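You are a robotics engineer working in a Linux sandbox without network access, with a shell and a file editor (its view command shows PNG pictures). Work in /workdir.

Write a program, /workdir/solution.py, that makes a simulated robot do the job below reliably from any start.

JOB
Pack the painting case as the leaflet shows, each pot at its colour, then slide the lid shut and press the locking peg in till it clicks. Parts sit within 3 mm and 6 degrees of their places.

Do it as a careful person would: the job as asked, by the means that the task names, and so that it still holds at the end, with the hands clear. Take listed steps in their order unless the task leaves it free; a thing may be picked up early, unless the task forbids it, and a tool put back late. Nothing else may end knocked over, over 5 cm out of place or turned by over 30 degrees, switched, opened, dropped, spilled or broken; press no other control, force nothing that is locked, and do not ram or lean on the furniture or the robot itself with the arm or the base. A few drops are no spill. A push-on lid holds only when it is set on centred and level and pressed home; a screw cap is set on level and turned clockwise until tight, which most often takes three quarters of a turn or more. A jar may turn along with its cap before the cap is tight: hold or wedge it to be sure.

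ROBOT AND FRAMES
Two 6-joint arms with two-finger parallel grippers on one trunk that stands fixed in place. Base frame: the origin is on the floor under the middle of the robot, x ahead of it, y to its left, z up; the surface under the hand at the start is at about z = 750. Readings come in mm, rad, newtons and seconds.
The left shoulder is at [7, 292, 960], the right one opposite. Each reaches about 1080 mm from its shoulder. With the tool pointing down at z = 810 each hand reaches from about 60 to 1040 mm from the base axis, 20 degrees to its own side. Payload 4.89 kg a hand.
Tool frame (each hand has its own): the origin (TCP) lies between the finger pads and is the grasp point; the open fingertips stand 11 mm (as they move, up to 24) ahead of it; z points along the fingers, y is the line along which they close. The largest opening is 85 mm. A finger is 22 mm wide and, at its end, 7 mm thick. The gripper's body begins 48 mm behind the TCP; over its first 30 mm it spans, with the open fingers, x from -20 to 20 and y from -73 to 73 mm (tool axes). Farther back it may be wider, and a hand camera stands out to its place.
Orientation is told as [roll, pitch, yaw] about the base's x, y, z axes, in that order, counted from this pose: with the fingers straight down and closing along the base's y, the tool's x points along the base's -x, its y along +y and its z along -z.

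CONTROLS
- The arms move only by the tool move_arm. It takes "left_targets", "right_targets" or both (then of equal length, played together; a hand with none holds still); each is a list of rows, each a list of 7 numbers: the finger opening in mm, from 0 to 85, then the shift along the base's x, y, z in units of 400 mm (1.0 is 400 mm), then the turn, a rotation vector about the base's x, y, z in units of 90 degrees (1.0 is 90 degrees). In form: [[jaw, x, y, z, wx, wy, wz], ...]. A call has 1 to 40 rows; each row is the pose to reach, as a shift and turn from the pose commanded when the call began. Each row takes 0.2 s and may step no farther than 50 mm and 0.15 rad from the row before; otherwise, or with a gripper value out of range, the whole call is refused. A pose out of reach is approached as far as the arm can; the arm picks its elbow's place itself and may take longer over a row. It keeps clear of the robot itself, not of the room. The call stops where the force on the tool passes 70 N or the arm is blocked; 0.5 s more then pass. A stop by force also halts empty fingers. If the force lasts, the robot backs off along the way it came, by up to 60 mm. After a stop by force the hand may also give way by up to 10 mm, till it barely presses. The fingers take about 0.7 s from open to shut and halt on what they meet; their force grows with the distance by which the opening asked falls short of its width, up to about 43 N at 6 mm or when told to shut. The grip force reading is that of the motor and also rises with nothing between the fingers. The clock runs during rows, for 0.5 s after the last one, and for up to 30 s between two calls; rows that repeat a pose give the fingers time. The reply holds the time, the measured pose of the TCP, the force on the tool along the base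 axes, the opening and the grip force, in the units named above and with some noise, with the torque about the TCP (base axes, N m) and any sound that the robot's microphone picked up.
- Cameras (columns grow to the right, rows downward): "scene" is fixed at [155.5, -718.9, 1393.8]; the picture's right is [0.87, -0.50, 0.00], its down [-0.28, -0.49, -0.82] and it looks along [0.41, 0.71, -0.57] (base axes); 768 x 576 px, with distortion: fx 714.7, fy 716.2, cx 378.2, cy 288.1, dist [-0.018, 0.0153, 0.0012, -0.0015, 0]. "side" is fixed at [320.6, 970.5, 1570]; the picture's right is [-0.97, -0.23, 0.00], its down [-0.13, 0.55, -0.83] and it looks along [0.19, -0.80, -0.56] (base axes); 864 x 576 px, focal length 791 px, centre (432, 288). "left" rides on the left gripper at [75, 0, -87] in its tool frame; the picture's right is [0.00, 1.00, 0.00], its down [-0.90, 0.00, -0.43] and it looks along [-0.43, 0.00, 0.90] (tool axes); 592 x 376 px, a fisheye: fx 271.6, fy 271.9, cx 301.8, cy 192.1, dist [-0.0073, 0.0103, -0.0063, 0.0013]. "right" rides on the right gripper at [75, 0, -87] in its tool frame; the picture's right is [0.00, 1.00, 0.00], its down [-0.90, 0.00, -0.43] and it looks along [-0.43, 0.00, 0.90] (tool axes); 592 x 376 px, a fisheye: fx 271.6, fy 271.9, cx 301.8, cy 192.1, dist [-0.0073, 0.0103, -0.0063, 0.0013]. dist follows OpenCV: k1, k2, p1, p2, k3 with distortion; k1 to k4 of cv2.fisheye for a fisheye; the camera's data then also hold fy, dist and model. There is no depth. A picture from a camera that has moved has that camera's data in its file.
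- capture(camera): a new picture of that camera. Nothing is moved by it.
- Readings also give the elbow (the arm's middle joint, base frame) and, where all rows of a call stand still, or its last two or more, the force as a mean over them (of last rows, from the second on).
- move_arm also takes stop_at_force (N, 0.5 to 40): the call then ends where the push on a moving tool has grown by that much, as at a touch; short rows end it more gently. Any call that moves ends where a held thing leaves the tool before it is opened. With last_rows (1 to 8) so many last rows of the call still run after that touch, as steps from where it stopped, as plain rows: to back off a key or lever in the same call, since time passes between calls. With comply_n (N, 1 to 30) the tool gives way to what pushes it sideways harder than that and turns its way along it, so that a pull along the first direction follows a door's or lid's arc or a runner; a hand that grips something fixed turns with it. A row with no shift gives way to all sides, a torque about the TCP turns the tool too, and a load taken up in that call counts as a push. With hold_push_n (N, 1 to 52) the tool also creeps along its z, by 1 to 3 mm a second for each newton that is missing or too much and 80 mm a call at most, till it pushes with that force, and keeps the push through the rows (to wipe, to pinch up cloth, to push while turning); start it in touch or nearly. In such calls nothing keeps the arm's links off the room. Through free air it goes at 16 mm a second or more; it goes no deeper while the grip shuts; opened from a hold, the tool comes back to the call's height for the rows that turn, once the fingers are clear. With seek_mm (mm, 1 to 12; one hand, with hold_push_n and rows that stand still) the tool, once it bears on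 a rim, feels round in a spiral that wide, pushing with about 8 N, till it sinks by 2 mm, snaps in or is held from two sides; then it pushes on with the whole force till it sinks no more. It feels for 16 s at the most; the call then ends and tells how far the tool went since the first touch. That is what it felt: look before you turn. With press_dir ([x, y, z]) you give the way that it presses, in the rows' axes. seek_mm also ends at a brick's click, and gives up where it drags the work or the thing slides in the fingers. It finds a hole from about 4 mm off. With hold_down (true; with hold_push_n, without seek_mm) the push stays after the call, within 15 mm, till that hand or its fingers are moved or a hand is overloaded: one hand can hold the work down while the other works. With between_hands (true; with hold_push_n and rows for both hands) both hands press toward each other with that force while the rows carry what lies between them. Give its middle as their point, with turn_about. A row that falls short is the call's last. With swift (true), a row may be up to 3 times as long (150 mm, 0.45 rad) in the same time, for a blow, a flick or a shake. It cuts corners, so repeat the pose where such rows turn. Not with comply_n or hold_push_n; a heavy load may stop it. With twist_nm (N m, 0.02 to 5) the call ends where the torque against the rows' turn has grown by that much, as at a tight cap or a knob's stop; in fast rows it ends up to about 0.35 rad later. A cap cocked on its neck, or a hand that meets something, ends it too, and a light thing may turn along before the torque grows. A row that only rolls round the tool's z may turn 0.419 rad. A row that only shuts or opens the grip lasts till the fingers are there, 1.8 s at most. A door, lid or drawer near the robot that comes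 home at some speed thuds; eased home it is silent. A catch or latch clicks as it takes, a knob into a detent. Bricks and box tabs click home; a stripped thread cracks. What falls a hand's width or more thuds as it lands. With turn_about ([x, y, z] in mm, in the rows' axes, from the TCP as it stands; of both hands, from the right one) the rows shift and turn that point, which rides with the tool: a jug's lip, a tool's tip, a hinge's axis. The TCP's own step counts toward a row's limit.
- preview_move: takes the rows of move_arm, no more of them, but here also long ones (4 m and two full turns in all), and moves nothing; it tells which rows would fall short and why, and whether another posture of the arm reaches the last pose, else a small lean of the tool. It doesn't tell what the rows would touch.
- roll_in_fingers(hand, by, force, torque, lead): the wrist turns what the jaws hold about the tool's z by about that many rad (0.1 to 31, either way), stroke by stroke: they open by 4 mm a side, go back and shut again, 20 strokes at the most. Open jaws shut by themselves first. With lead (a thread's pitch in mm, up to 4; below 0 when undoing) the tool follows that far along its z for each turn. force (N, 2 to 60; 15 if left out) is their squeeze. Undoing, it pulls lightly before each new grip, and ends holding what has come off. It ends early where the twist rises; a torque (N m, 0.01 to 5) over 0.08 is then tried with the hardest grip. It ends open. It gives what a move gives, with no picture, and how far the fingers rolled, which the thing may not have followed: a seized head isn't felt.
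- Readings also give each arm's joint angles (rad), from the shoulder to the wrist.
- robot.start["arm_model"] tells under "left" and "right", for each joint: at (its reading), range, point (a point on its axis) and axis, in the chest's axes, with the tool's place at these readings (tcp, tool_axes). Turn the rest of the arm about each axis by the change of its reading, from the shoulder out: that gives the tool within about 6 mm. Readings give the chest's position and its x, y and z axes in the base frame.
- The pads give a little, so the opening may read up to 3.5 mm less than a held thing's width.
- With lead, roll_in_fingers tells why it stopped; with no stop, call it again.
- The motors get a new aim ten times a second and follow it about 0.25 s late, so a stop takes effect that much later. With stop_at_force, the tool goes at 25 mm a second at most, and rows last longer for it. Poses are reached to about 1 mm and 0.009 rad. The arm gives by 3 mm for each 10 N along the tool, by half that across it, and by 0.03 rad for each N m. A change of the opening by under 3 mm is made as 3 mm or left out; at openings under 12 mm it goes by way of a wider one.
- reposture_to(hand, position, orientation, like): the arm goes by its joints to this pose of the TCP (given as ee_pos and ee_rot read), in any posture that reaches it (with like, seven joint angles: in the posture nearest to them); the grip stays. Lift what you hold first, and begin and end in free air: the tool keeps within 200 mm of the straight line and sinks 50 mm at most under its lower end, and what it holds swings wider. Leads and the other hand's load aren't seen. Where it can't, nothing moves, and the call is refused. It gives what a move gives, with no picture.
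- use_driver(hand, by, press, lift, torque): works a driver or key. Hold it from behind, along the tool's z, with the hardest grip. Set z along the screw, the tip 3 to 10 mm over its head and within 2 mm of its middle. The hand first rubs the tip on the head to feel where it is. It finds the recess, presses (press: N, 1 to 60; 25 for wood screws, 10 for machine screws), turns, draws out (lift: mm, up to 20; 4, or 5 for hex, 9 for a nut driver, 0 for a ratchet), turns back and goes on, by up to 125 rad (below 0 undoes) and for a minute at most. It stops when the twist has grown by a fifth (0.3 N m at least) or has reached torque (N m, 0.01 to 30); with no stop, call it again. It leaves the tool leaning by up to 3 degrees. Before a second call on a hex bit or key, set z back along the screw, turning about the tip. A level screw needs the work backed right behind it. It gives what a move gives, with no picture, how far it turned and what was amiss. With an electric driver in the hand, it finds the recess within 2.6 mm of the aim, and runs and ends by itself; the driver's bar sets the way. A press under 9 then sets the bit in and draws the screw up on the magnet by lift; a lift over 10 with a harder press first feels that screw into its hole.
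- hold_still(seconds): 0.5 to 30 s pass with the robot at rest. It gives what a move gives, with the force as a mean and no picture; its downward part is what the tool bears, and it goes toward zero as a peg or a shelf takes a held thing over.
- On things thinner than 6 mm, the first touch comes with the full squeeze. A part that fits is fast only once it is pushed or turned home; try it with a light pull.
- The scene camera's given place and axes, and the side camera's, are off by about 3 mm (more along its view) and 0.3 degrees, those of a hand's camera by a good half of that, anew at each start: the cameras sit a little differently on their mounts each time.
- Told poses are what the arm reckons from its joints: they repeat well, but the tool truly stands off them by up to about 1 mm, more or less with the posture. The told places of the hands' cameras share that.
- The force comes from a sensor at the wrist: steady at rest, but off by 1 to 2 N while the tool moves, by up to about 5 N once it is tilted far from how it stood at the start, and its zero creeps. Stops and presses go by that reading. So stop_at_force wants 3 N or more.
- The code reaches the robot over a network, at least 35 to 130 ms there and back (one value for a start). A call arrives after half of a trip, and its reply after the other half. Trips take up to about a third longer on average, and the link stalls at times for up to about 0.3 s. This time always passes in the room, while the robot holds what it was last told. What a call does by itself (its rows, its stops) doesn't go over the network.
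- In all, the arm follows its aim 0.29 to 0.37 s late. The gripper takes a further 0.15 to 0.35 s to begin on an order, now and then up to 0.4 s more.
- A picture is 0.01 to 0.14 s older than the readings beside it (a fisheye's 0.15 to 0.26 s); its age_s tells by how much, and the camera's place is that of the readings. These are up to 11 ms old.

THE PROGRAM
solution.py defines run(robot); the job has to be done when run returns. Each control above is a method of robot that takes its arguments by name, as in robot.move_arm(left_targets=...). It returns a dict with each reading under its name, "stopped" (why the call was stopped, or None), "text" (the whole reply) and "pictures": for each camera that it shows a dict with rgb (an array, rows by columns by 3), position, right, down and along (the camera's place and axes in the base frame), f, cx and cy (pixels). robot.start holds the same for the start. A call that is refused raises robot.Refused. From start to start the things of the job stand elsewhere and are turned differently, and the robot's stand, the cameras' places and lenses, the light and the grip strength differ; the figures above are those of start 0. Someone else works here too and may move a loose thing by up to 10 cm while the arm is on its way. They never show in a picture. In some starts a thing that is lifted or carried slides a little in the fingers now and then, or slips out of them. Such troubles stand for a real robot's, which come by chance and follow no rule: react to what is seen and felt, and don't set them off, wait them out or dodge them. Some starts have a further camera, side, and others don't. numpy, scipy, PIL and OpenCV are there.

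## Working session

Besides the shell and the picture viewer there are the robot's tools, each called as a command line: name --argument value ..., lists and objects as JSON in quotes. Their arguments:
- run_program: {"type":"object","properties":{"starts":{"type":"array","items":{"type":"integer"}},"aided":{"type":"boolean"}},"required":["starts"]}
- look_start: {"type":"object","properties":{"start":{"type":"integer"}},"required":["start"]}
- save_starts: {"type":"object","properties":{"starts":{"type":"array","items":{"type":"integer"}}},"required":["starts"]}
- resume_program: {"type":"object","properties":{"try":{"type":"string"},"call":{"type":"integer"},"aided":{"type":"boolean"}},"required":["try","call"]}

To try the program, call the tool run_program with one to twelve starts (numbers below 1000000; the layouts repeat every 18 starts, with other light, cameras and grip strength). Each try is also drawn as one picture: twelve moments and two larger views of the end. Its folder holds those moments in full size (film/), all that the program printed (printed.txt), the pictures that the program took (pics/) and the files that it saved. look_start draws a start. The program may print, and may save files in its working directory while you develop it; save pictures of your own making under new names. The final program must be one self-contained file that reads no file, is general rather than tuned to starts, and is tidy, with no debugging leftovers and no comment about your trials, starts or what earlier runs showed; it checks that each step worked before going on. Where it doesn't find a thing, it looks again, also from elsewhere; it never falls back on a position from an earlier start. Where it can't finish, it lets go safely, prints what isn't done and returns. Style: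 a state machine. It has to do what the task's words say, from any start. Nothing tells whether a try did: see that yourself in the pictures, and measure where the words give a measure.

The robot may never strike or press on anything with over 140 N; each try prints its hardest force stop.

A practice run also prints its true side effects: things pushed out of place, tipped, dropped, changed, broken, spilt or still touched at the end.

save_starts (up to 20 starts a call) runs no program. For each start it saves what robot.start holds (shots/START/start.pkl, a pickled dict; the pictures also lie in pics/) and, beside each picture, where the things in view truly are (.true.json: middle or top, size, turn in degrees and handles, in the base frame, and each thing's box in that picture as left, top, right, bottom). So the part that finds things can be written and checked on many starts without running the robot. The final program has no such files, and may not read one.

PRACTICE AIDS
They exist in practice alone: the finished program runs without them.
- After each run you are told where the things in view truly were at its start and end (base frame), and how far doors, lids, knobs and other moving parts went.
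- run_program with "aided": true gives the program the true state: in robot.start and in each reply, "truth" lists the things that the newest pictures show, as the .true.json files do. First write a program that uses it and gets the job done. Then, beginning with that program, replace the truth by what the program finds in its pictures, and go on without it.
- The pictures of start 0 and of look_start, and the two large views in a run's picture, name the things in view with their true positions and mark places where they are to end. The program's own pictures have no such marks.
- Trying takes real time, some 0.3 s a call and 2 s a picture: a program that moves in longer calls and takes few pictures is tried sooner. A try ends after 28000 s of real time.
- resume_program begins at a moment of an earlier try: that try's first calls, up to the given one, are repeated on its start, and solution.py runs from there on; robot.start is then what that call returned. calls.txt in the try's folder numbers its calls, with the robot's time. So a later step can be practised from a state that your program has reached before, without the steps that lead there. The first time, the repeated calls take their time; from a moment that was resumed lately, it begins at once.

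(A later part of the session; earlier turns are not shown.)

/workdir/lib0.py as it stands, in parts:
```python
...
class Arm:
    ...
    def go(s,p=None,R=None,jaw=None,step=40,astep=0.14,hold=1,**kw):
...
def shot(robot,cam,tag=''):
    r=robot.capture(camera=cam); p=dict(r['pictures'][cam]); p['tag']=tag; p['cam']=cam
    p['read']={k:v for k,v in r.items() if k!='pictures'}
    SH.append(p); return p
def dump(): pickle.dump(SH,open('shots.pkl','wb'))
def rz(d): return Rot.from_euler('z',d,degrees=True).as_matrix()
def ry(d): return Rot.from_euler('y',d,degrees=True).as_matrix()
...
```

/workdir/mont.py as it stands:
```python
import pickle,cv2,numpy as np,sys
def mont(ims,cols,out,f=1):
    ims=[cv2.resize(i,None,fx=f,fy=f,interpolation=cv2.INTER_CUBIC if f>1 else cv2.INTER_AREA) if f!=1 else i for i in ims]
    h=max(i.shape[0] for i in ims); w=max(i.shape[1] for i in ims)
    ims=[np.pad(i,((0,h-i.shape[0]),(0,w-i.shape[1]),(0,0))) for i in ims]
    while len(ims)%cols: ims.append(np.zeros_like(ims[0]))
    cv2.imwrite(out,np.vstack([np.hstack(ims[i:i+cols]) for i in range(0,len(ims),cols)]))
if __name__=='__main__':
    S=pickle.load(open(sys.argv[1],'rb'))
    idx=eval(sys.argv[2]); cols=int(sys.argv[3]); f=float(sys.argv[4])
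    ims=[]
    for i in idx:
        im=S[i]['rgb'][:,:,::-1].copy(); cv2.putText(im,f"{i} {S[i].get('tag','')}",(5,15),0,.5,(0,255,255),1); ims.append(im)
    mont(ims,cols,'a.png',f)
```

View /workdir/b.png

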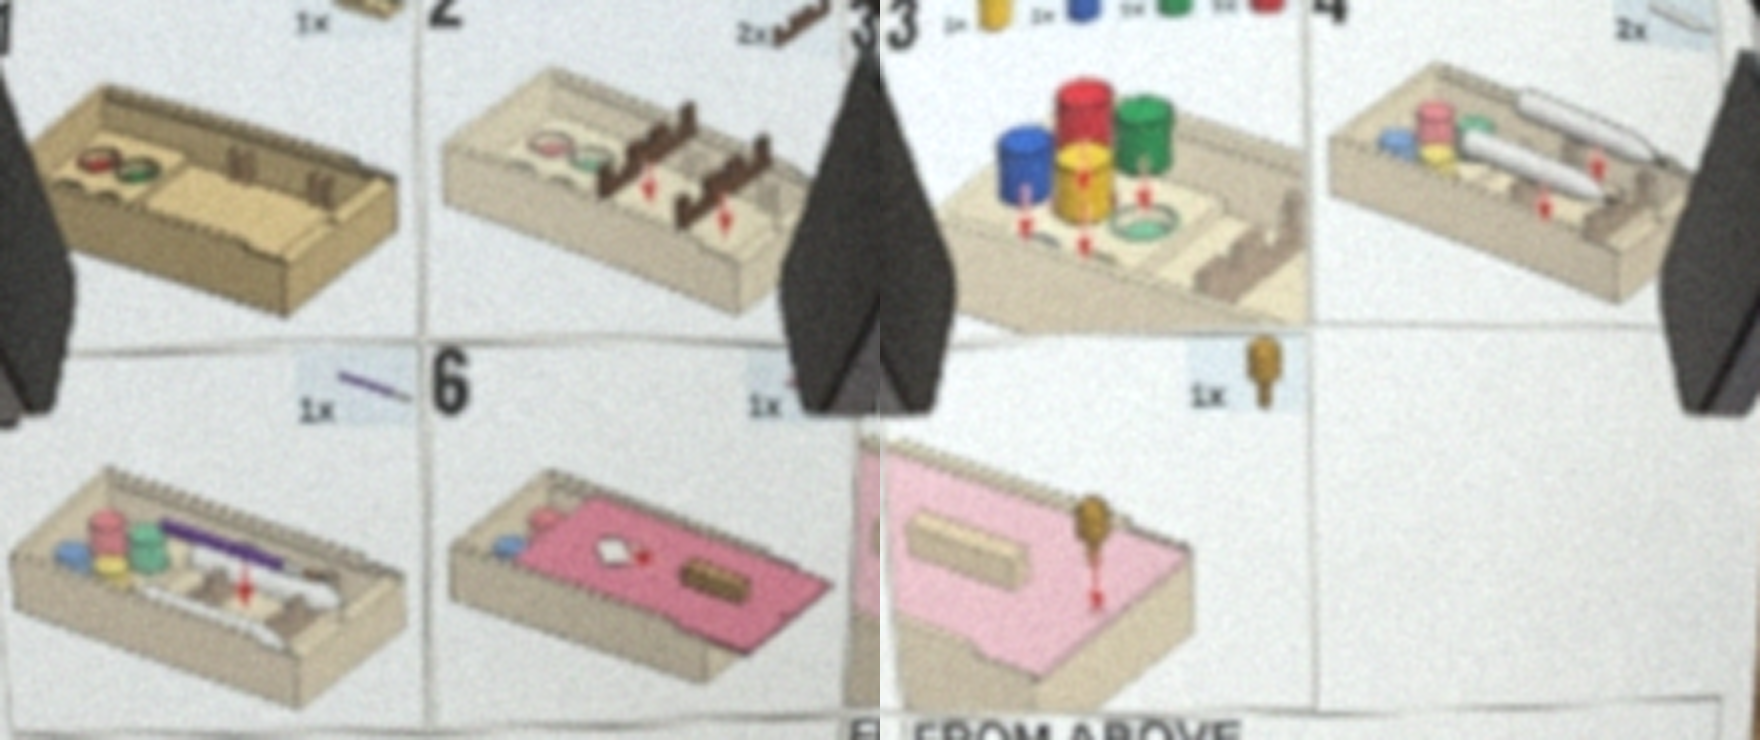

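View /workdir/a.png

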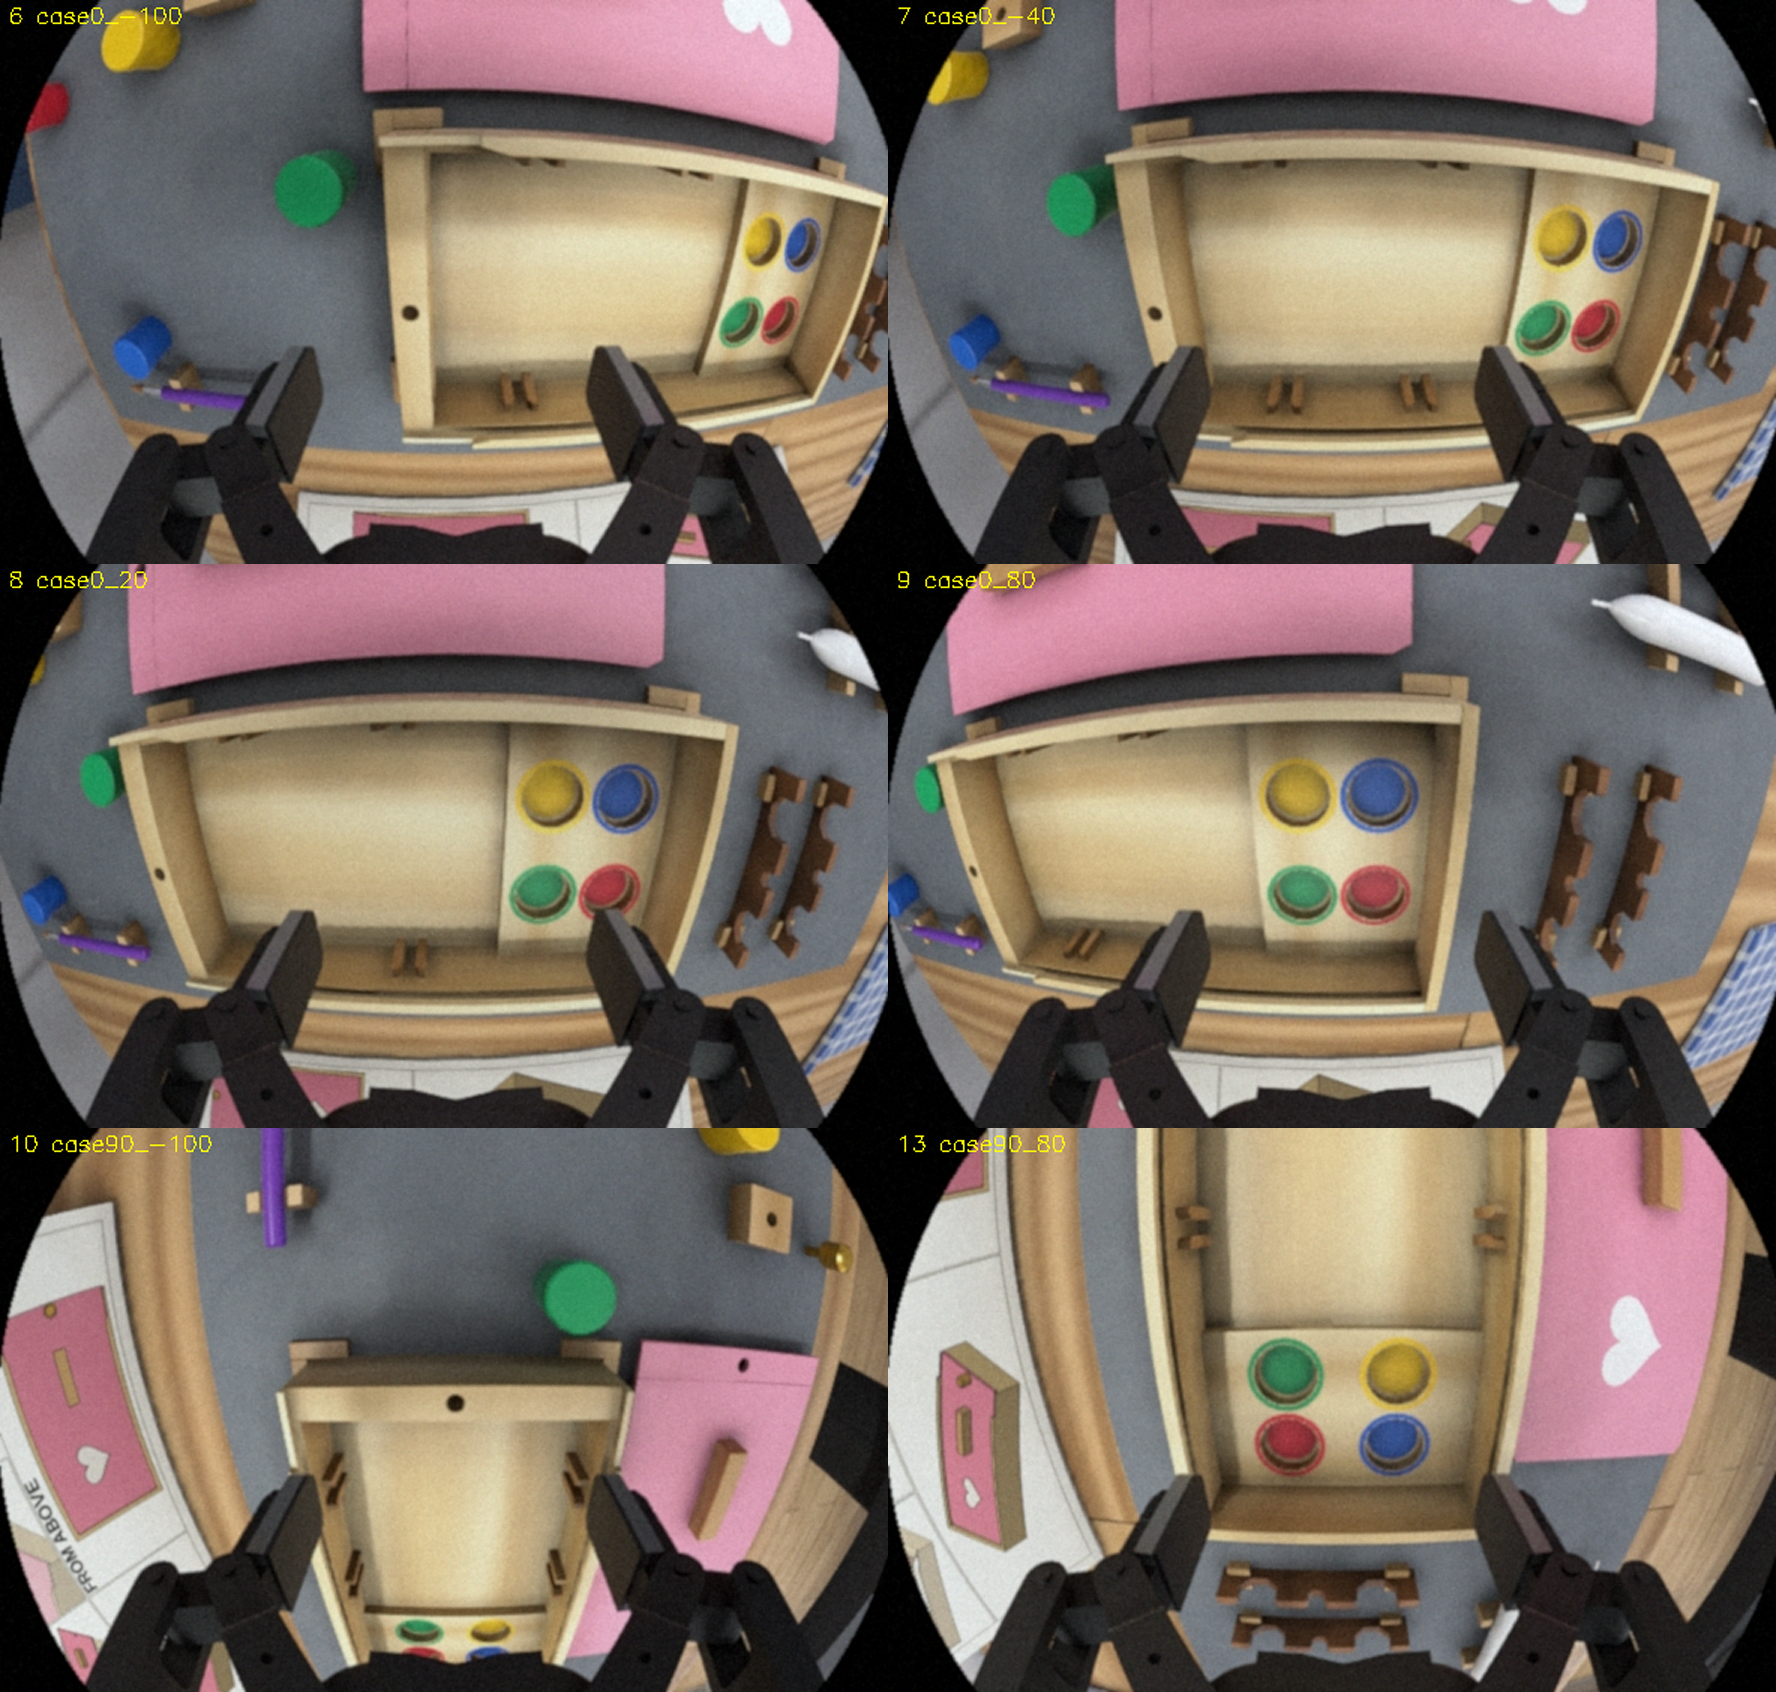

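```bash
cd /workdir && python3 mont.py runs/002_start5/shots.pkl "[18,19,20,22,24,25]" 2 1.5
```

```text
(no output)
```

View /workdir/a.png

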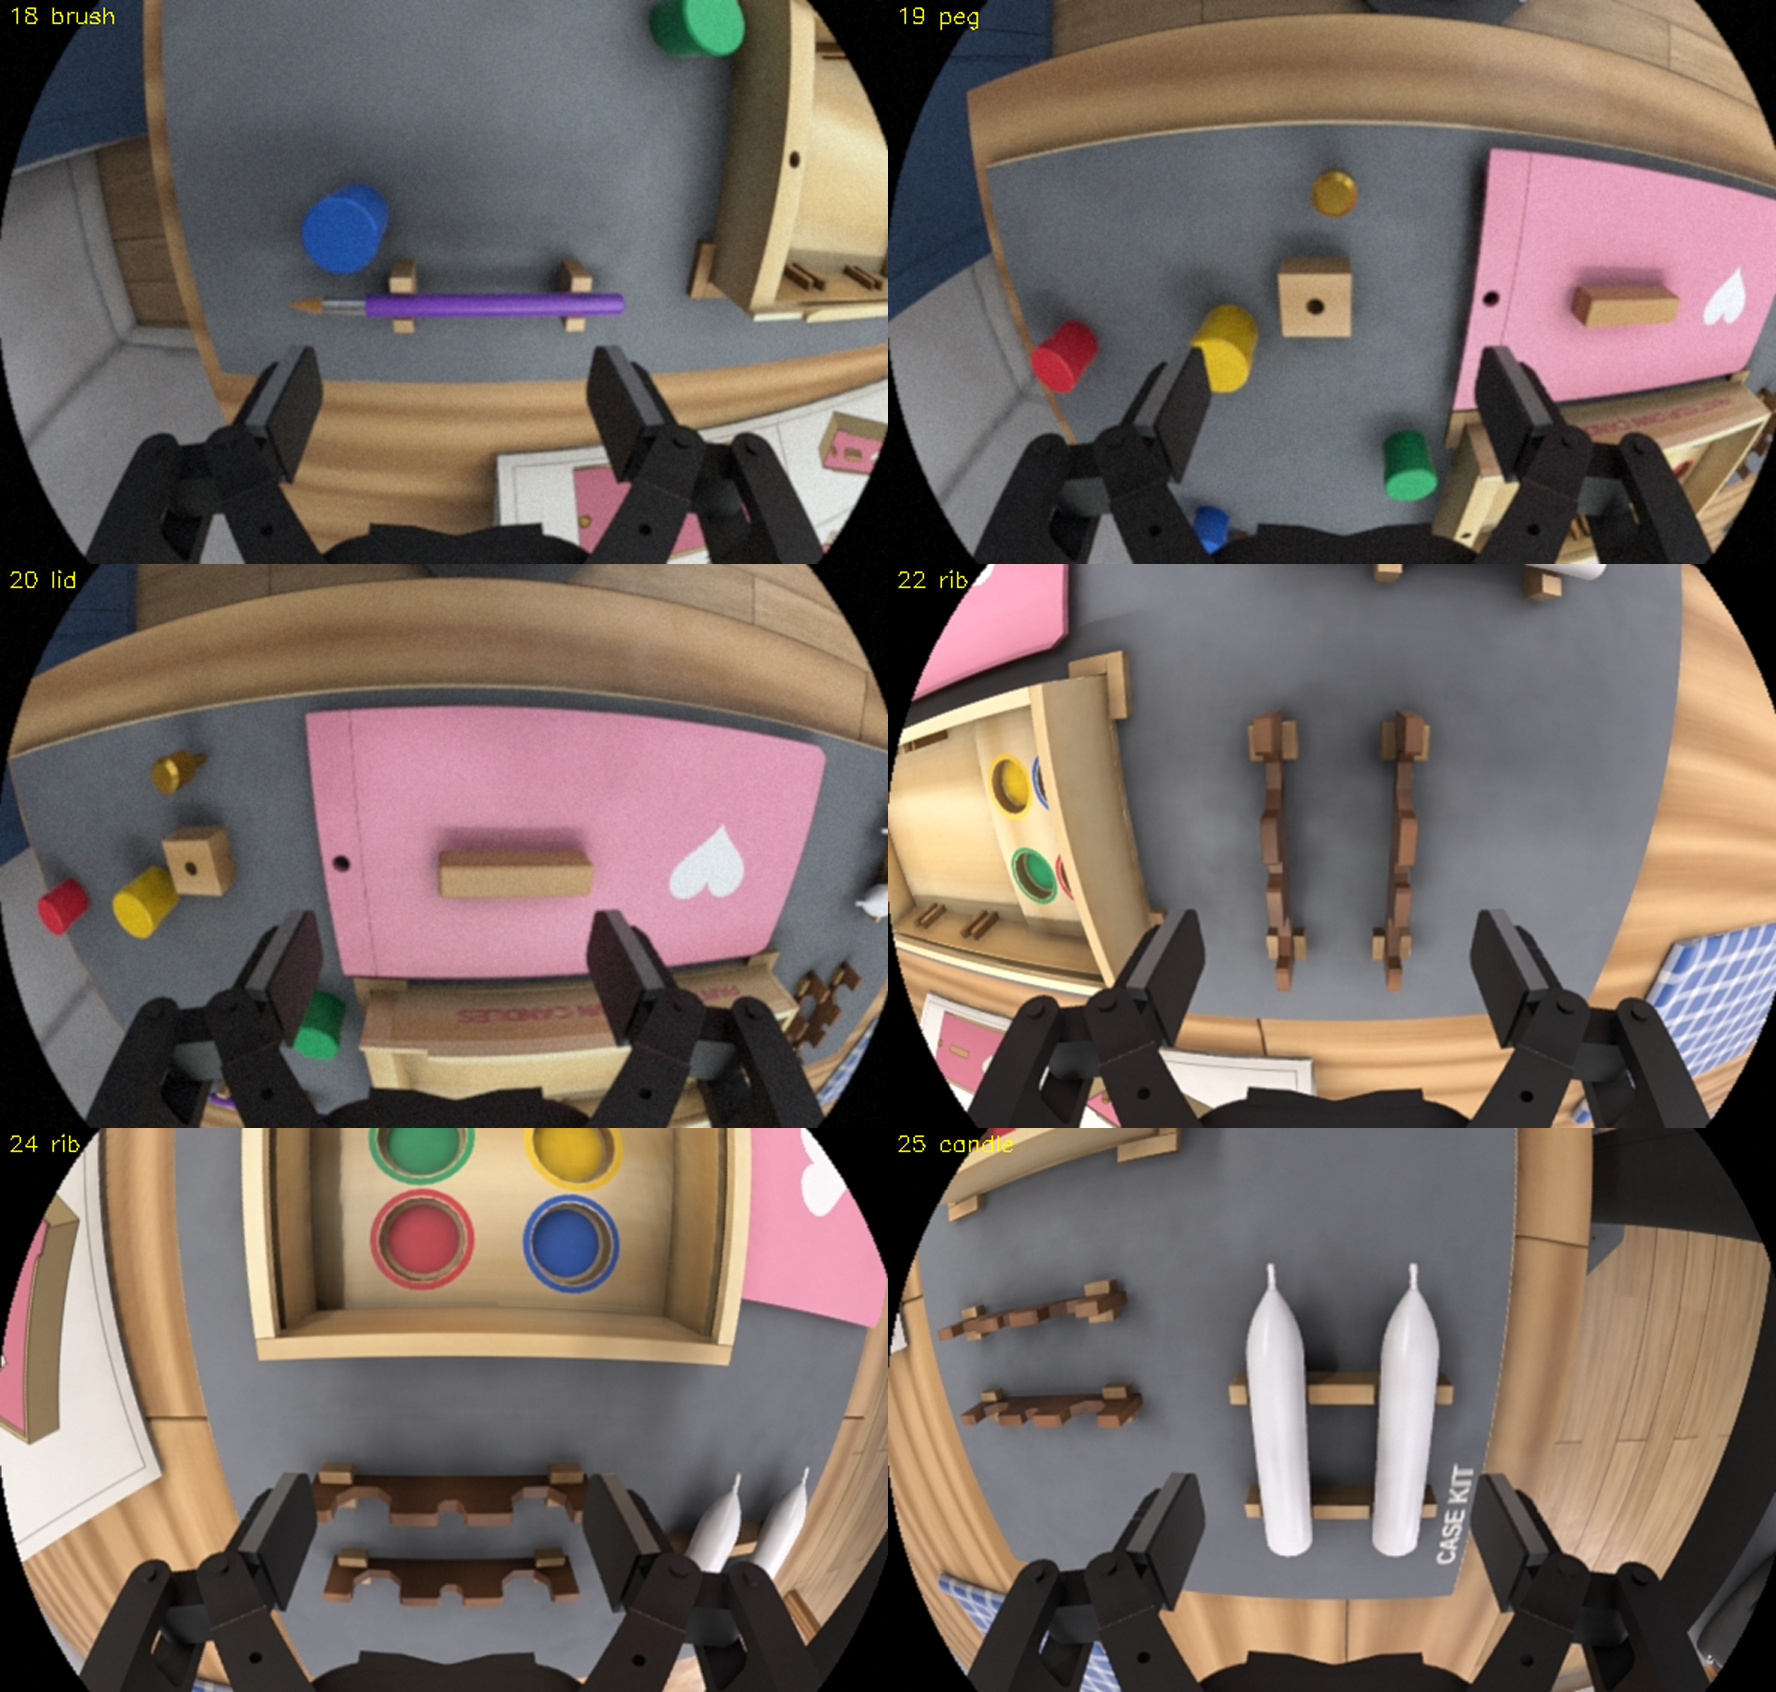

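View /workdir/runs/002_start5/film.png

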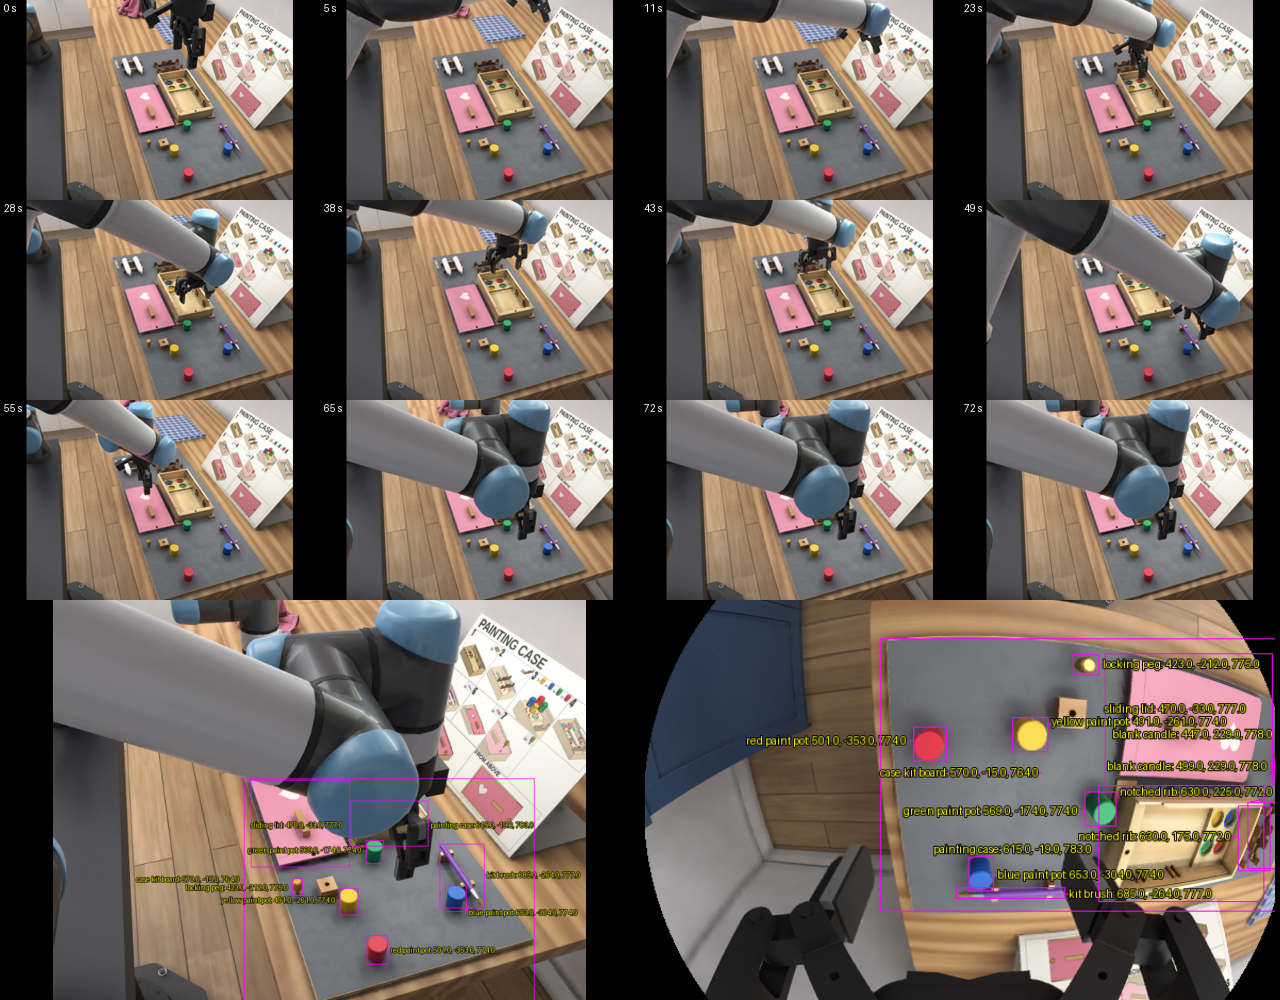

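```bash
cd /workdir && cat > geo.py <<'E'
import numpy as np, cv2, pickle
from scipy.spatial.transform import Rotation as Rot
class Cam:
    def __init__(s,p,corr=None):
        s.rgb=p['rgb']; s.p=np.array(p['position'],float)
        A=np.array([p['right'],p['down'],p['along']],float).T
        u,_,v=np.linalg.svd(A); s.R=u@v
        if corr is not None:
            s.p=s.p+s.R@corr[:3]; s.R=s.R@Rot.from_rotvec(corr[3:6]).as_matrix()
        s.f=np.array([p['f'],p.get('fy',p['f'])]); s.c=np.array([p['cx'],p['cy']]); s.k=np.array(p.get('dist',[0]*5),float); s.fish=p.get('model')=='fisheye'
    def proj(s,P):
        Q=(np.asarray(P,float)-s.p)@s.R
        if s.fish:
            r=np.hypot(Q[...,0],Q[...,1]); t=np.arctan2(r,Q[...,2]); t2=t*t; k=s.k
            d=t*(1+t2*(k[0]+t2*(k[1]+t2*(k[2]+t2*k[3]))))
            return Q[...,:2]*(d/np.maximum(r,1e-9))[...,None]*s.f+s.c
        x=Q[...,0]/Q[...,2]; y=Q[...,1]/Q[...,2]; r2=x*x+y*y; k=s.k
        g=1+r2*(k[0]+r2*(k[1]+r2*k[4]))
        return np.stack([x*g+2*k[2]*x*y+k[3]*(r2+2*x*x),y*g+k[2]*(r2+2*y*y)+2*k[3]*x*y],-1)*s.f+s.c
    def ray(s,uv):
        m=(np.asarray(uv,float)-s.c)/s.f; d=np.linalg.norm(m,axis=-1); t=d.copy(); k=s.k
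        for _ in range(8):
            t2=t*t; t=d/(1+t2*(k[0]+t2*(k[1]+t2*(k[2]+t2*k[3]))))
        v=np.concatenate([m*(np.sin(t)/np.maximum(d,1e-9))[...,None],np.cos(t)[...,None]],-1)
        return v@s.R.T
    def hit(s,uv,z):
        v=s.ray(uv); return s.p+v*((z-s.p[2])/v[...,2])[...,None]
def plane(cam,o,ea,eb,ar,br,res,grid=10,lab=True):
    a=np.arange(ar[0],ar[1],1/res); b=np.arange(br[1],br[0],-1/res)
    A,B=np.meshgrid(a,b)
    P=np.array(o,float)+A[...,None]*np.array(ea,float)+B[...,None]*np.array(eb,float)
    uv=cam.proj(P).astype(np.float32)
    im=cv2.remap(np.ascontiguousarray(cam.rgb[:,:,::-1]),uv[...,0],uv[...,1],cv2.INTER_CUBIC)
    if grid:
        for x in range(int(np.ceil(ar[0]/grid))*grid,int(ar[1]),grid):
            for y in range(int(np.ceil(br[0]/grid))*grid,int(br[1])+1,grid):
                cv2.drawMarker(im,(int(round((x-ar[0])*res)),int(round((br[1]-y)*res))),(255,255,0),0,5,1)
            cv2.putText(im,str(x),(int((x-ar[0])*res)-8,10),0,.35,(0,255,255),1)
        for y in range(int(np.ceil(br[0]/grid))*grid,int(br[1]),grid):
            cv2.putText(im,str(y),(0,int((br[1]-y)*res)+4),0,.35,(0,255,255),1)
    return im
E
python3 -c "
from geo import *
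from mont import mont
S=pickle.load(open('runs/002_start5/shots.pkl','rb'))
for i,s in enumerate(S): print(i,s['tag'],s['position'],s['read']['right_ee_pos'] if s['cam']=='right' else s['read']['left_ee_pos'], s['age_s'])
print(S[6]['read'].keys())
R0=np.diag([-1.,1,-1])
for s in S[6:]:
    c=Cam(s); r=s['read']; Rt=Rot.from_euler('xyz',r[s['cam']+'_ee_rot']).as_matrix()@R0
    print(s['cam'],np.round(Rt.T@(c.p-r[s['cam']+'_ee_pos']),2),np.round(Rot.from_matrix(Rt.T@c.R).as_rotvec(),4),r[s['cam']+'_ee_rot'])
"

```

```text
Traceback (most recent call last):
  File "<string>", line 5, in <module>
    for i,s in enumerate(S): print(i,s['tag'],s['position'],s['read']['right_ee_pos'] if s['cam']=='right' else s['read']['left_ee_pos'], s['age_s'])
                                                            ~~~~~~~~~^^^^^^^^^^^^^^^^
KeyError: 'right_ee_pos'
```

```bash
cd /workdir && python3 -c "
from geo import *
S=pickle.load(open('runs/002_start5/shots.pkl','rb'))
print(S[6]['read'])
for i,s in enumerate(S): print(i,s['tag'],s['position'],s['along'],s['age_s'])
"

```

```text
{'stopped': None, 'text': 'taken', 'taken': '', 'truth': [{'name': 'notched rib', 'centre': [630.0, 175.0, 772.0], 'size': [6.0, 119.0, 26.0], 'yaw': -90.0, 'tilt': 0, 'foot_top_z': [759.0, 785.0]}, {'name': 'notched rib', 'centre': [630.0, 225.0, 772.0], 'size': [6.0, 119.0, 26.0], 'yaw': -90.0, 'tilt': 0, 'foot_top_z': [759.0, 785.0]}, {'name': 'blank candle', 'centre': [447.0, 229.0, 778.0], 'size': [22.0, 22.0, 132.0], 'yaw': 0.0, 'tilt': 90, 'foot_top_z': [766.0, 790.0]}, {'name': 'blank candle', 'centre': [499.0, 229.0, 778.0], 'size': [22.0, 22.0, 132.0], 'yaw': 0.0, 'tilt': 90, 'foot_top_z': [766.0, 790.0]}, {'name': 'kit brush', 'centre': [685.0, -264.0, 777.0], 'size': [9.0, 9.0, 138.0], 'yaw':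 180.0, 'tilt': 90, 'foot_top_z': [773.0, 782.0]}, {'name': 'red paint pot', 'centre': [501.0, -353.0, 774.0], 'size': [28.0, 28.0, 31.0], 'yaw': -174.0, 'tilt': 0, 'foot_top_z': [759.0, 790.0]}, {'name': 'green paint pot', 'centre': [569.0, -174.0, 774.0], 'size': [28.0, 28.0, 31.0], 'yaw': -109.0, 'tilt': 0, 'foot_top_z': [759.0, 790.0]}, {'name': 'blue paint pot', 'centre': [653.0, -304.0, 774.0], 'size': [28.0, 28.0, 31.0], 'yaw': 175.0, 'tilt': 0, 'foot_top_z': [759.0, 790.0]}, {'name': 'yellow paint pot', 'centre': [491.0, -261.0, 774.0], 'size': [28.0, 28.0, 31.0], 'yaw': -134.0, 'tilt': 0, 'foot_top_z': [759.0, 790.0]}, {'name': 'sliding lid', 'centre': [470.0, -33.0, 777.0], 'size': [242.0, 125.0, 20.0], 'yaw': -90.0, 'tilt': 0, 'foot_top_z': [767.0, 787.0]}, {'name': 'locking peg', 'centre': [423.0, -212.0, 775.0], 'size': [15.0, 15.0, 32.0], 'yaw': -151.0, 'tilt': 0, 'foot_top_z': [759.0, 791.0]}, {'name': 'painting case', 'centre': [615.0, -19.0, 783.0], 'size': [248.0, 132.0, 48.0], 'yaw': -90.0, 'tilt': 0, 'foot_top_z': [759.0, 807.0]}, {'name': 'case kit board', 'centre': [570.0, -15.0, 764.0], 'size': [760.0, 340.0, 29.0], 'yaw': -90.0, 'tilt': 0, 'foot_top_z': [750.0, 779.0]}, {'name': 'case leaflet', 'centre': [889.0, -26.0, 883.0], 'size': [420.0, 193.0, 265.0], 'yaw': -88.0, 'tilt': 0, 'foot_top_z': [750.0, 1015.0]}]}
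0 leaf [ 668.7   73.3 1094.1] [ 0.77   -0.0013 -0.6381] 0.201
1 leaf [ 668.7  -27.  1093.9] [ 0.7696 -0.0013 -0.6385] 0.174
2 leaf [ 668.9 -126.9 1094.1] [ 0.77   -0.0012 -0.638 ] 0.18
3 leaf [ 669.2 -126.7 1024.1] [ 0.7699 -0.0016 -0.6381] 0.196
4 leaf [ 668.7  -26.8 1024. ] [ 0.7697 -0.0018 -0.6385] 0.189
5 leaf [ 669.2   72.8 1024. ] [ 0.7698 -0.0014 -0.6383] 0.196
6 case0_-100 [ 539.6 -120.3  933.9] [ 0.4303  0.002  -0.9027] 0.181
7 case0_-40 [539.1 -60.2 933.7] [ 0.4299  0.001  -0.9029] 0.188
8 case0_20 [ 5.396e+02 -1.000e-01  9.339e+02] [ 4.302e-01  9.000e-04 -9.027e-01] 0.184
9 case0_80 [539.4  60.2 933.4] [ 0.43    0.0012 -0.9029] 0.191
10 case90_-100 [ 614.9 -195.4  933.7] [-3.000e-04  4.295e-01 -9.030e-01] 0.18
11 case90_-40 [ 614.6 -134.6  934.1] [-8.000e-04  4.284e-01 -9.035e-01] 0.186
12 case90_20 [614.4 -74.8 933.3] [-3.000e-04  4.289e-01 -9.033e-01] 0.202
13 case90_80 [614.6 -15.2 933.8] [-3.000e-04  4.290e-01 -9.033e-01] 0.185
14 case-90_-100 [613.6 -45.4 933.7] [ 0.0058 -0.4282 -0.9037] 0.197
15 case-90_-40 [614.   15.  933.7] [ 0.0052 -0.4293 -0.9032] 0.17
16 case-90_20 [614.  75. 934.] [ 0.0054 -0.4292 -0.9032] 0.187
17 case-90_80 [613.8 135.1 933.4] [ 0.0058 -0.4291 -0.9032] 0.193
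18 brush [ 610.9 -265.4  918.8] [ 4.296e-01 -2.000e-04 -9.030e-01] 0.192
19 peg [ 394.5 -210.5  918.7] [ 4.303e-01 -6.000e-04 -9.026e-01] 0.198
20 lid [394.4 -99.8 918.6] [ 0.4296 -0.0011 -0.903 ] 0.171
21 lid [394.6  20.2 918.3] [ 0.4297 -0.0013 -0.9029] 0.178
22 rib [555.  199.6 917.2] [ 4.274e-01 -2.000e-04 -9.041e-01] 0.235
23 rib [630.1 124.8 917.1] [-0.0039  0.4303 -0.9027] 0.207
24 rib [630.   75.4 902. ] [-0.0033  0.4309 -0.9024] 0.224
25 candle [475.  154.  926.7] [-0.003   0.4299 -0.9029] 0.23
26 candle [399.6 228.7 917.3] [ 4.278e-01  6.000e-04 -9.039e-01] 0.213
```

```bash
cd /workdir && python3 -c "
from geo import *
from mont import mont
S=pickle.load(open('runs/002_start5/shots.pkl','rb'))
ims=[]
for i,z in ((11,807),(15,807),(12,771),(16,771)):
    ims.append(plane(Cam(S[i]),[615,-19,z],[0,1,0],[-1,0,0],(-140,140),(-80,80),3.2))
mont(ims,2,'a.png')
"

```

```text
(no output)
```

View /workdir/a.png

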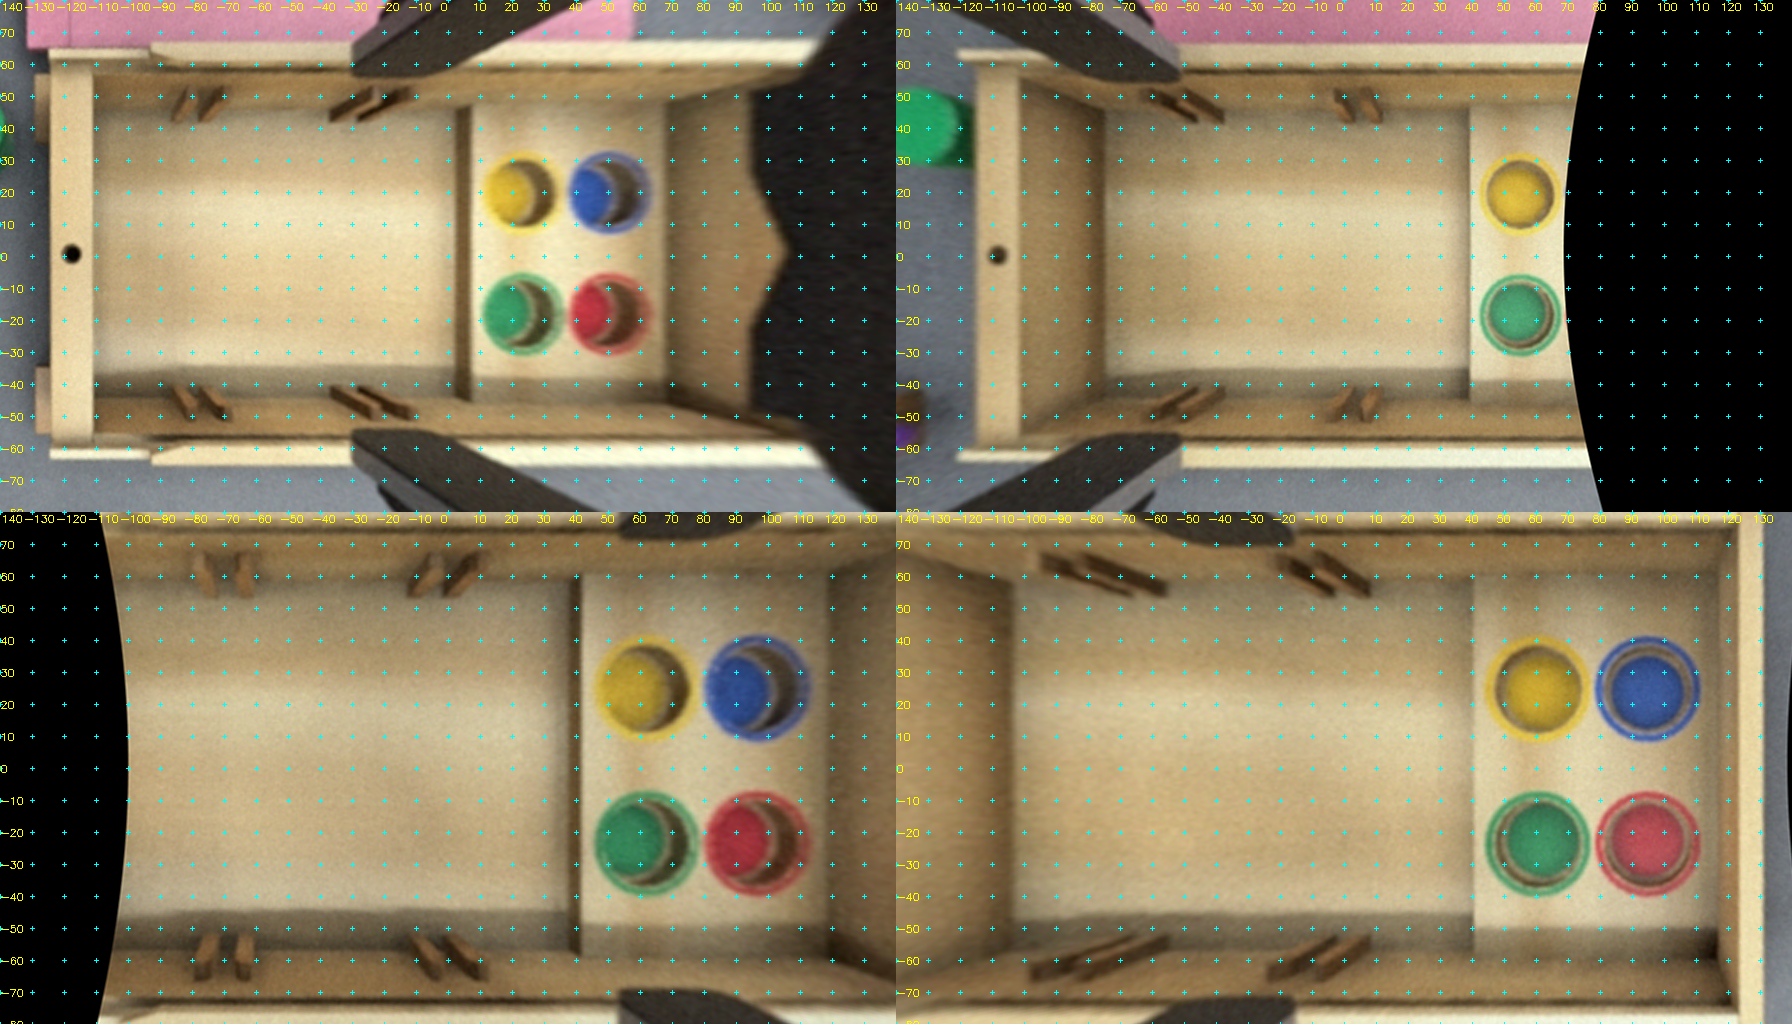

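look_start --start 16

```text
clock: 0.0
left_ee_pos: [550.0, 107.0, 1081.1]
left_ee_rot: [-0.002, -0.002, 0.0]
left_force: [0.0, 0.0, 0.0]
left_torque: [0.0, 0.0, 0.0]
left_width: 85.1
left_finger_force: 0.1
left_joint angles: [0.337, 0.183, 0.0, 1.529, 1.712, 1.569, 0.337]
left_elbow: [131.1, 388.0, 1378.0]
right_ee_pos: [497.4, -412.5, 1011.0]
right_ee_rot: [0.0, 0.0, 0.0]
right_force: [0.0, 0.0, 0.0]
right_torque: [0.0, 0.0, 0.0]
right_width: 85.1
right_finger_force: 0.0
right_joint angles: [-0.295, -0.127, 0.0, 2.032, 1.904, 1.571, -0.295]
right_elbow: [10.1, -397.9, 1382.0]
chest position: [-0.2, 0.1, 960.1]
chest axes: [[1.0, 0.0004, 0.0], [-0.0004, 1.0, 0.0], [0.0, 0.0, 1.0]]
pictures: runs/003_start16/pics/000_scene.png, runs/003_start16/pics/000_right.png, runs/003_start16/pics/000_left.png, runs/003_start16/pics/000_side.png
```

```bash
cd /workdir && cat >> geo.py <<'E'
def tri(obs):
    A=np.zeros((3,3)); b=np.zeros(3)
    for c,uv in obs:
        v=c.ray(np.array(uv,float)); M=np.eye(3)-np.outer(v,v); A+=M; b+=M@c.p
    return np.linalg.solve(A,b)
E
python3 -c "
from geo import *
S=pickle.load(open('runs/002_start5/shots.pkl','rb'))
C=[Cam(s) for s in S]
f=lambda i,x,y:(C[i],((x-888*(i%2))/1.5,(y-564*(i//2))/1.5))
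print(tri([f(0,578,72),f(1,1565,85),f(2,757,668),f(4,713,1249),f(5,1491,1233)]))
print(tri([f(0,153,118),f(1,1116,87),f(2,325,650),f(3,1189,686),f(4,194,1267)]))
print(tri([f(0,115,420),f(2,303,1017),f(1,1083,435)]))
"

```

```text
[783.05145821 179.58925197 759.17814821]
[ 794.47329415 -236.51085457  759.18064295]
[ 952.10257165 -237.25422758 1014.91370006]
```

View /workdir/runs/003_start16/pics/000_scene.png

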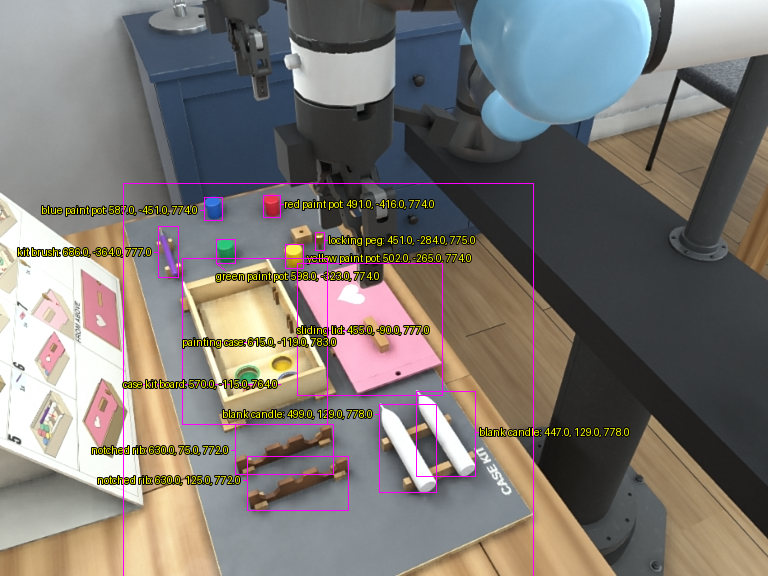

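```bash
cd /workdir && sed -i "s/    p\['read'\].*//" lib0.py && cat lib0.py > solution.py; cat >> solution.py <<'E'
def run(robot):
    T={}
    for t in robot.start['truth']: T.setdefault(t['name'],[]).append(t)
    c=np.array(T['painting case'][0]['centre']); c[2]=0
    L=Arm(robot,'left'); R=Arm(robot,'right')
    R.go([400,-600,1100],np.eye(3))
    def view(cp,Rm,tag,via=None):
        p=np.array(cp,float)-Rm@np.array([-75,0,87.])
        if via is not None:
            L.go([L.p[0],L.p[1],via]); L.go([p[0],p[1],via],Rm)
        r=L.go(p,Rm,hold=2); s=shot(robot,'left',tag); s['tcp']=r['left_ee_pos']; s['rot']=r['left_ee_rot']
    a=np.array([783.05,179.6,759.2]); ex=np.array([11.4,-416.1,0]); ey=np.array([157.6,0,255.7]); n=np.cross(ex,ey); n/=np.linalg.norm(n)
    print(n)
    for fx,fy in ((.13,.46),(.14,.48),(.38,.46),(.62,.46),(.87,.72),(.86,.70),(.62,.72),(.38,.72),(.13,.72),(.25,.18),(.75,.18)):
        view(a+ex*fx+ey*(fy-0.04)+n*(110 if fy>.3 else 130),rz(1.5)@ry(-58),'leaf')
    L.go(c+[0,0,1000]); L.go(R=np.eye(3))
    for yaw in (0,90,180,-90):
        Rm=rz(yaw if yaw!=180 else 160)
        if yaw==-90: L.go(R=rz(30))
        for k,dy in enumerate((-110,-60,0,70,110)):
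            off=Rm@np.array([-15,0,0.])
            view(c+[0,dy,914]+off,Rm,f'case{yaw}_{dy}',via=900 if k==0 else None)
    for Rm,cp,tag in ((rz(90)@ry(-45),[0,-200,838],'entry'),(rz(90)@ry(-45),[55,-190,838],'entry'),(rz(90)@ry(-45),[-55,-190,838],'entry'),
                      (ry(-40),[-50,-100,848],'wall'),(ry(-40),[-50,-40,848],'wall'),(ry(-40),[-50,80,848],'wall'),
                      (rz(90)@ry(-45),[15,80,838],'rib'),(rz(90)@ry(-45),[-145,-200,820],'lid'),
                      (ry(-45),[-300,-193,815],'peg'),(ry(-45),[-290,-40,820],'lid'),(ry(-45),[-290,248,820],'candle'),(ry(-45),[-50,-245,830],'brush')):
        view(c+cp,Rm,tag,via=910)
    L.go(L.p+[0,0,100])
    dump()
E
```

```text
(no output)
```

run_program --starts '[5]' --aided true

```text
start 5: the program ran to its end; ended at 158 s after 123 calls; force stops 0; side effects: none; picture: runs/004_start5/film.png
truly, at the start (base frame, mm): notched rib middle [630.0, 175.0, 772.0], turned -90.0 degrees; notched rib middle [630.0, 225.0, 772.0], turned -90.0 degrees; blank candle middle [447.0, 229.0, 778.0], turned 0.0 degrees; blank candle middle [499.0, 229.0, 778.0], turned 0.0 degrees; kit brush middle [685.0, -264.0, 777.0], turned 180.0 degrees; red paint pot middle [501.0, -353.0, 774.0], turned -174.0 degrees; green paint pot middle [569.0, -174.0, 774.0], turned -109.0 degrees; blue paint pot middle [653.0, -304.0, 774.0], turned 175.0 degrees; yellow paint pot middle [491.0, -261.0, 774.0], turned -134.0 degrees; sliding lid middle [470.0, -33.0, 777.0], turned -90.0 degrees; locking peg middle [423.0, -212.0, 775.0], turned -151.0 degrees; painting case middle [615.0, -19.0, 783.0], turned -90.0 degrees; case kit board middle [570.0, -15.0, 764.0], turned -90.0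 degrees; case leaflet middle [889.0, -26.0, 883.0], turned -88.0 degrees
truly, at the end (base frame, mm): notched rib middle [630.0, 175.0, 772.0], turned -90.0 degrees; notched rib middle [630.0, 225.0, 772.0], turned -90.0 degrees; blank candle middle [447.0, 229.0, 778.0], turned 0.0 degrees; blank candle middle [499.0, 229.0, 778.0], turned 0.0 degrees; kit brush middle [685.0, -264.0, 777.0], turned 180.0 degrees; red paint pot middle [501.0, -353.0, 774.0], turned -174.0 degrees; green paint pot middle [569.0, -174.0, 774.0], turned -109.0 degrees; blue paint pot middle [653.0, -304.0, 774.0], turned 175.0 degrees; yellow paint pot middle [491.0, -261.0, 774.0], turned -134.0 degrees; sliding lid middle [470.0, -33.0, 777.0], turned -90.0 degrees; locking peg middle [423.0, -212.0, 775.0], turned -151.0 degrees; painting case middle [615.0, -19.0, 783.0], turned -90.0 degrees; case leaflet middle [889.0, -26.0, 883.0], turned -88.0 degrees; case kit board middle [570.0, -15.0, 764.0], turned -90.0 degrees
[-0.85106088 -0.02331674  0.52454906]
```

```bash
cd /workdir && python3 -c "
from geo import *
from mont import mont
S=pickle.load(open('runs/004_start5/shots.pkl','rb'))
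a=np.array([783.05,179.6,759.2]); ex=np.array([11.4,-416.1,0]); ey=np.array([157.6,0,255.7]); n=np.cross(ex,ey); n/=np.linalg.norm(n)
ux=ex/np.linalg.norm(ex); uy=np.cross(n,ux)
ims=[]
for i,(fx,fy) in ((0,(.14,.47)),(4,(.86,.72)),(2,(.38,.47)),(7,(.38,.72))):
    ims.append(plane(Cam(S[i]),a+ex*fx+ey*fy,ux,uy,(-55,55),(-42,42),8,grid=0))
mont(ims,2,'a.png')
for k,im in enumerate(ims): cv2.imwrite(f'leaf{k}.png',im)
"

```

```text
(no output)
```

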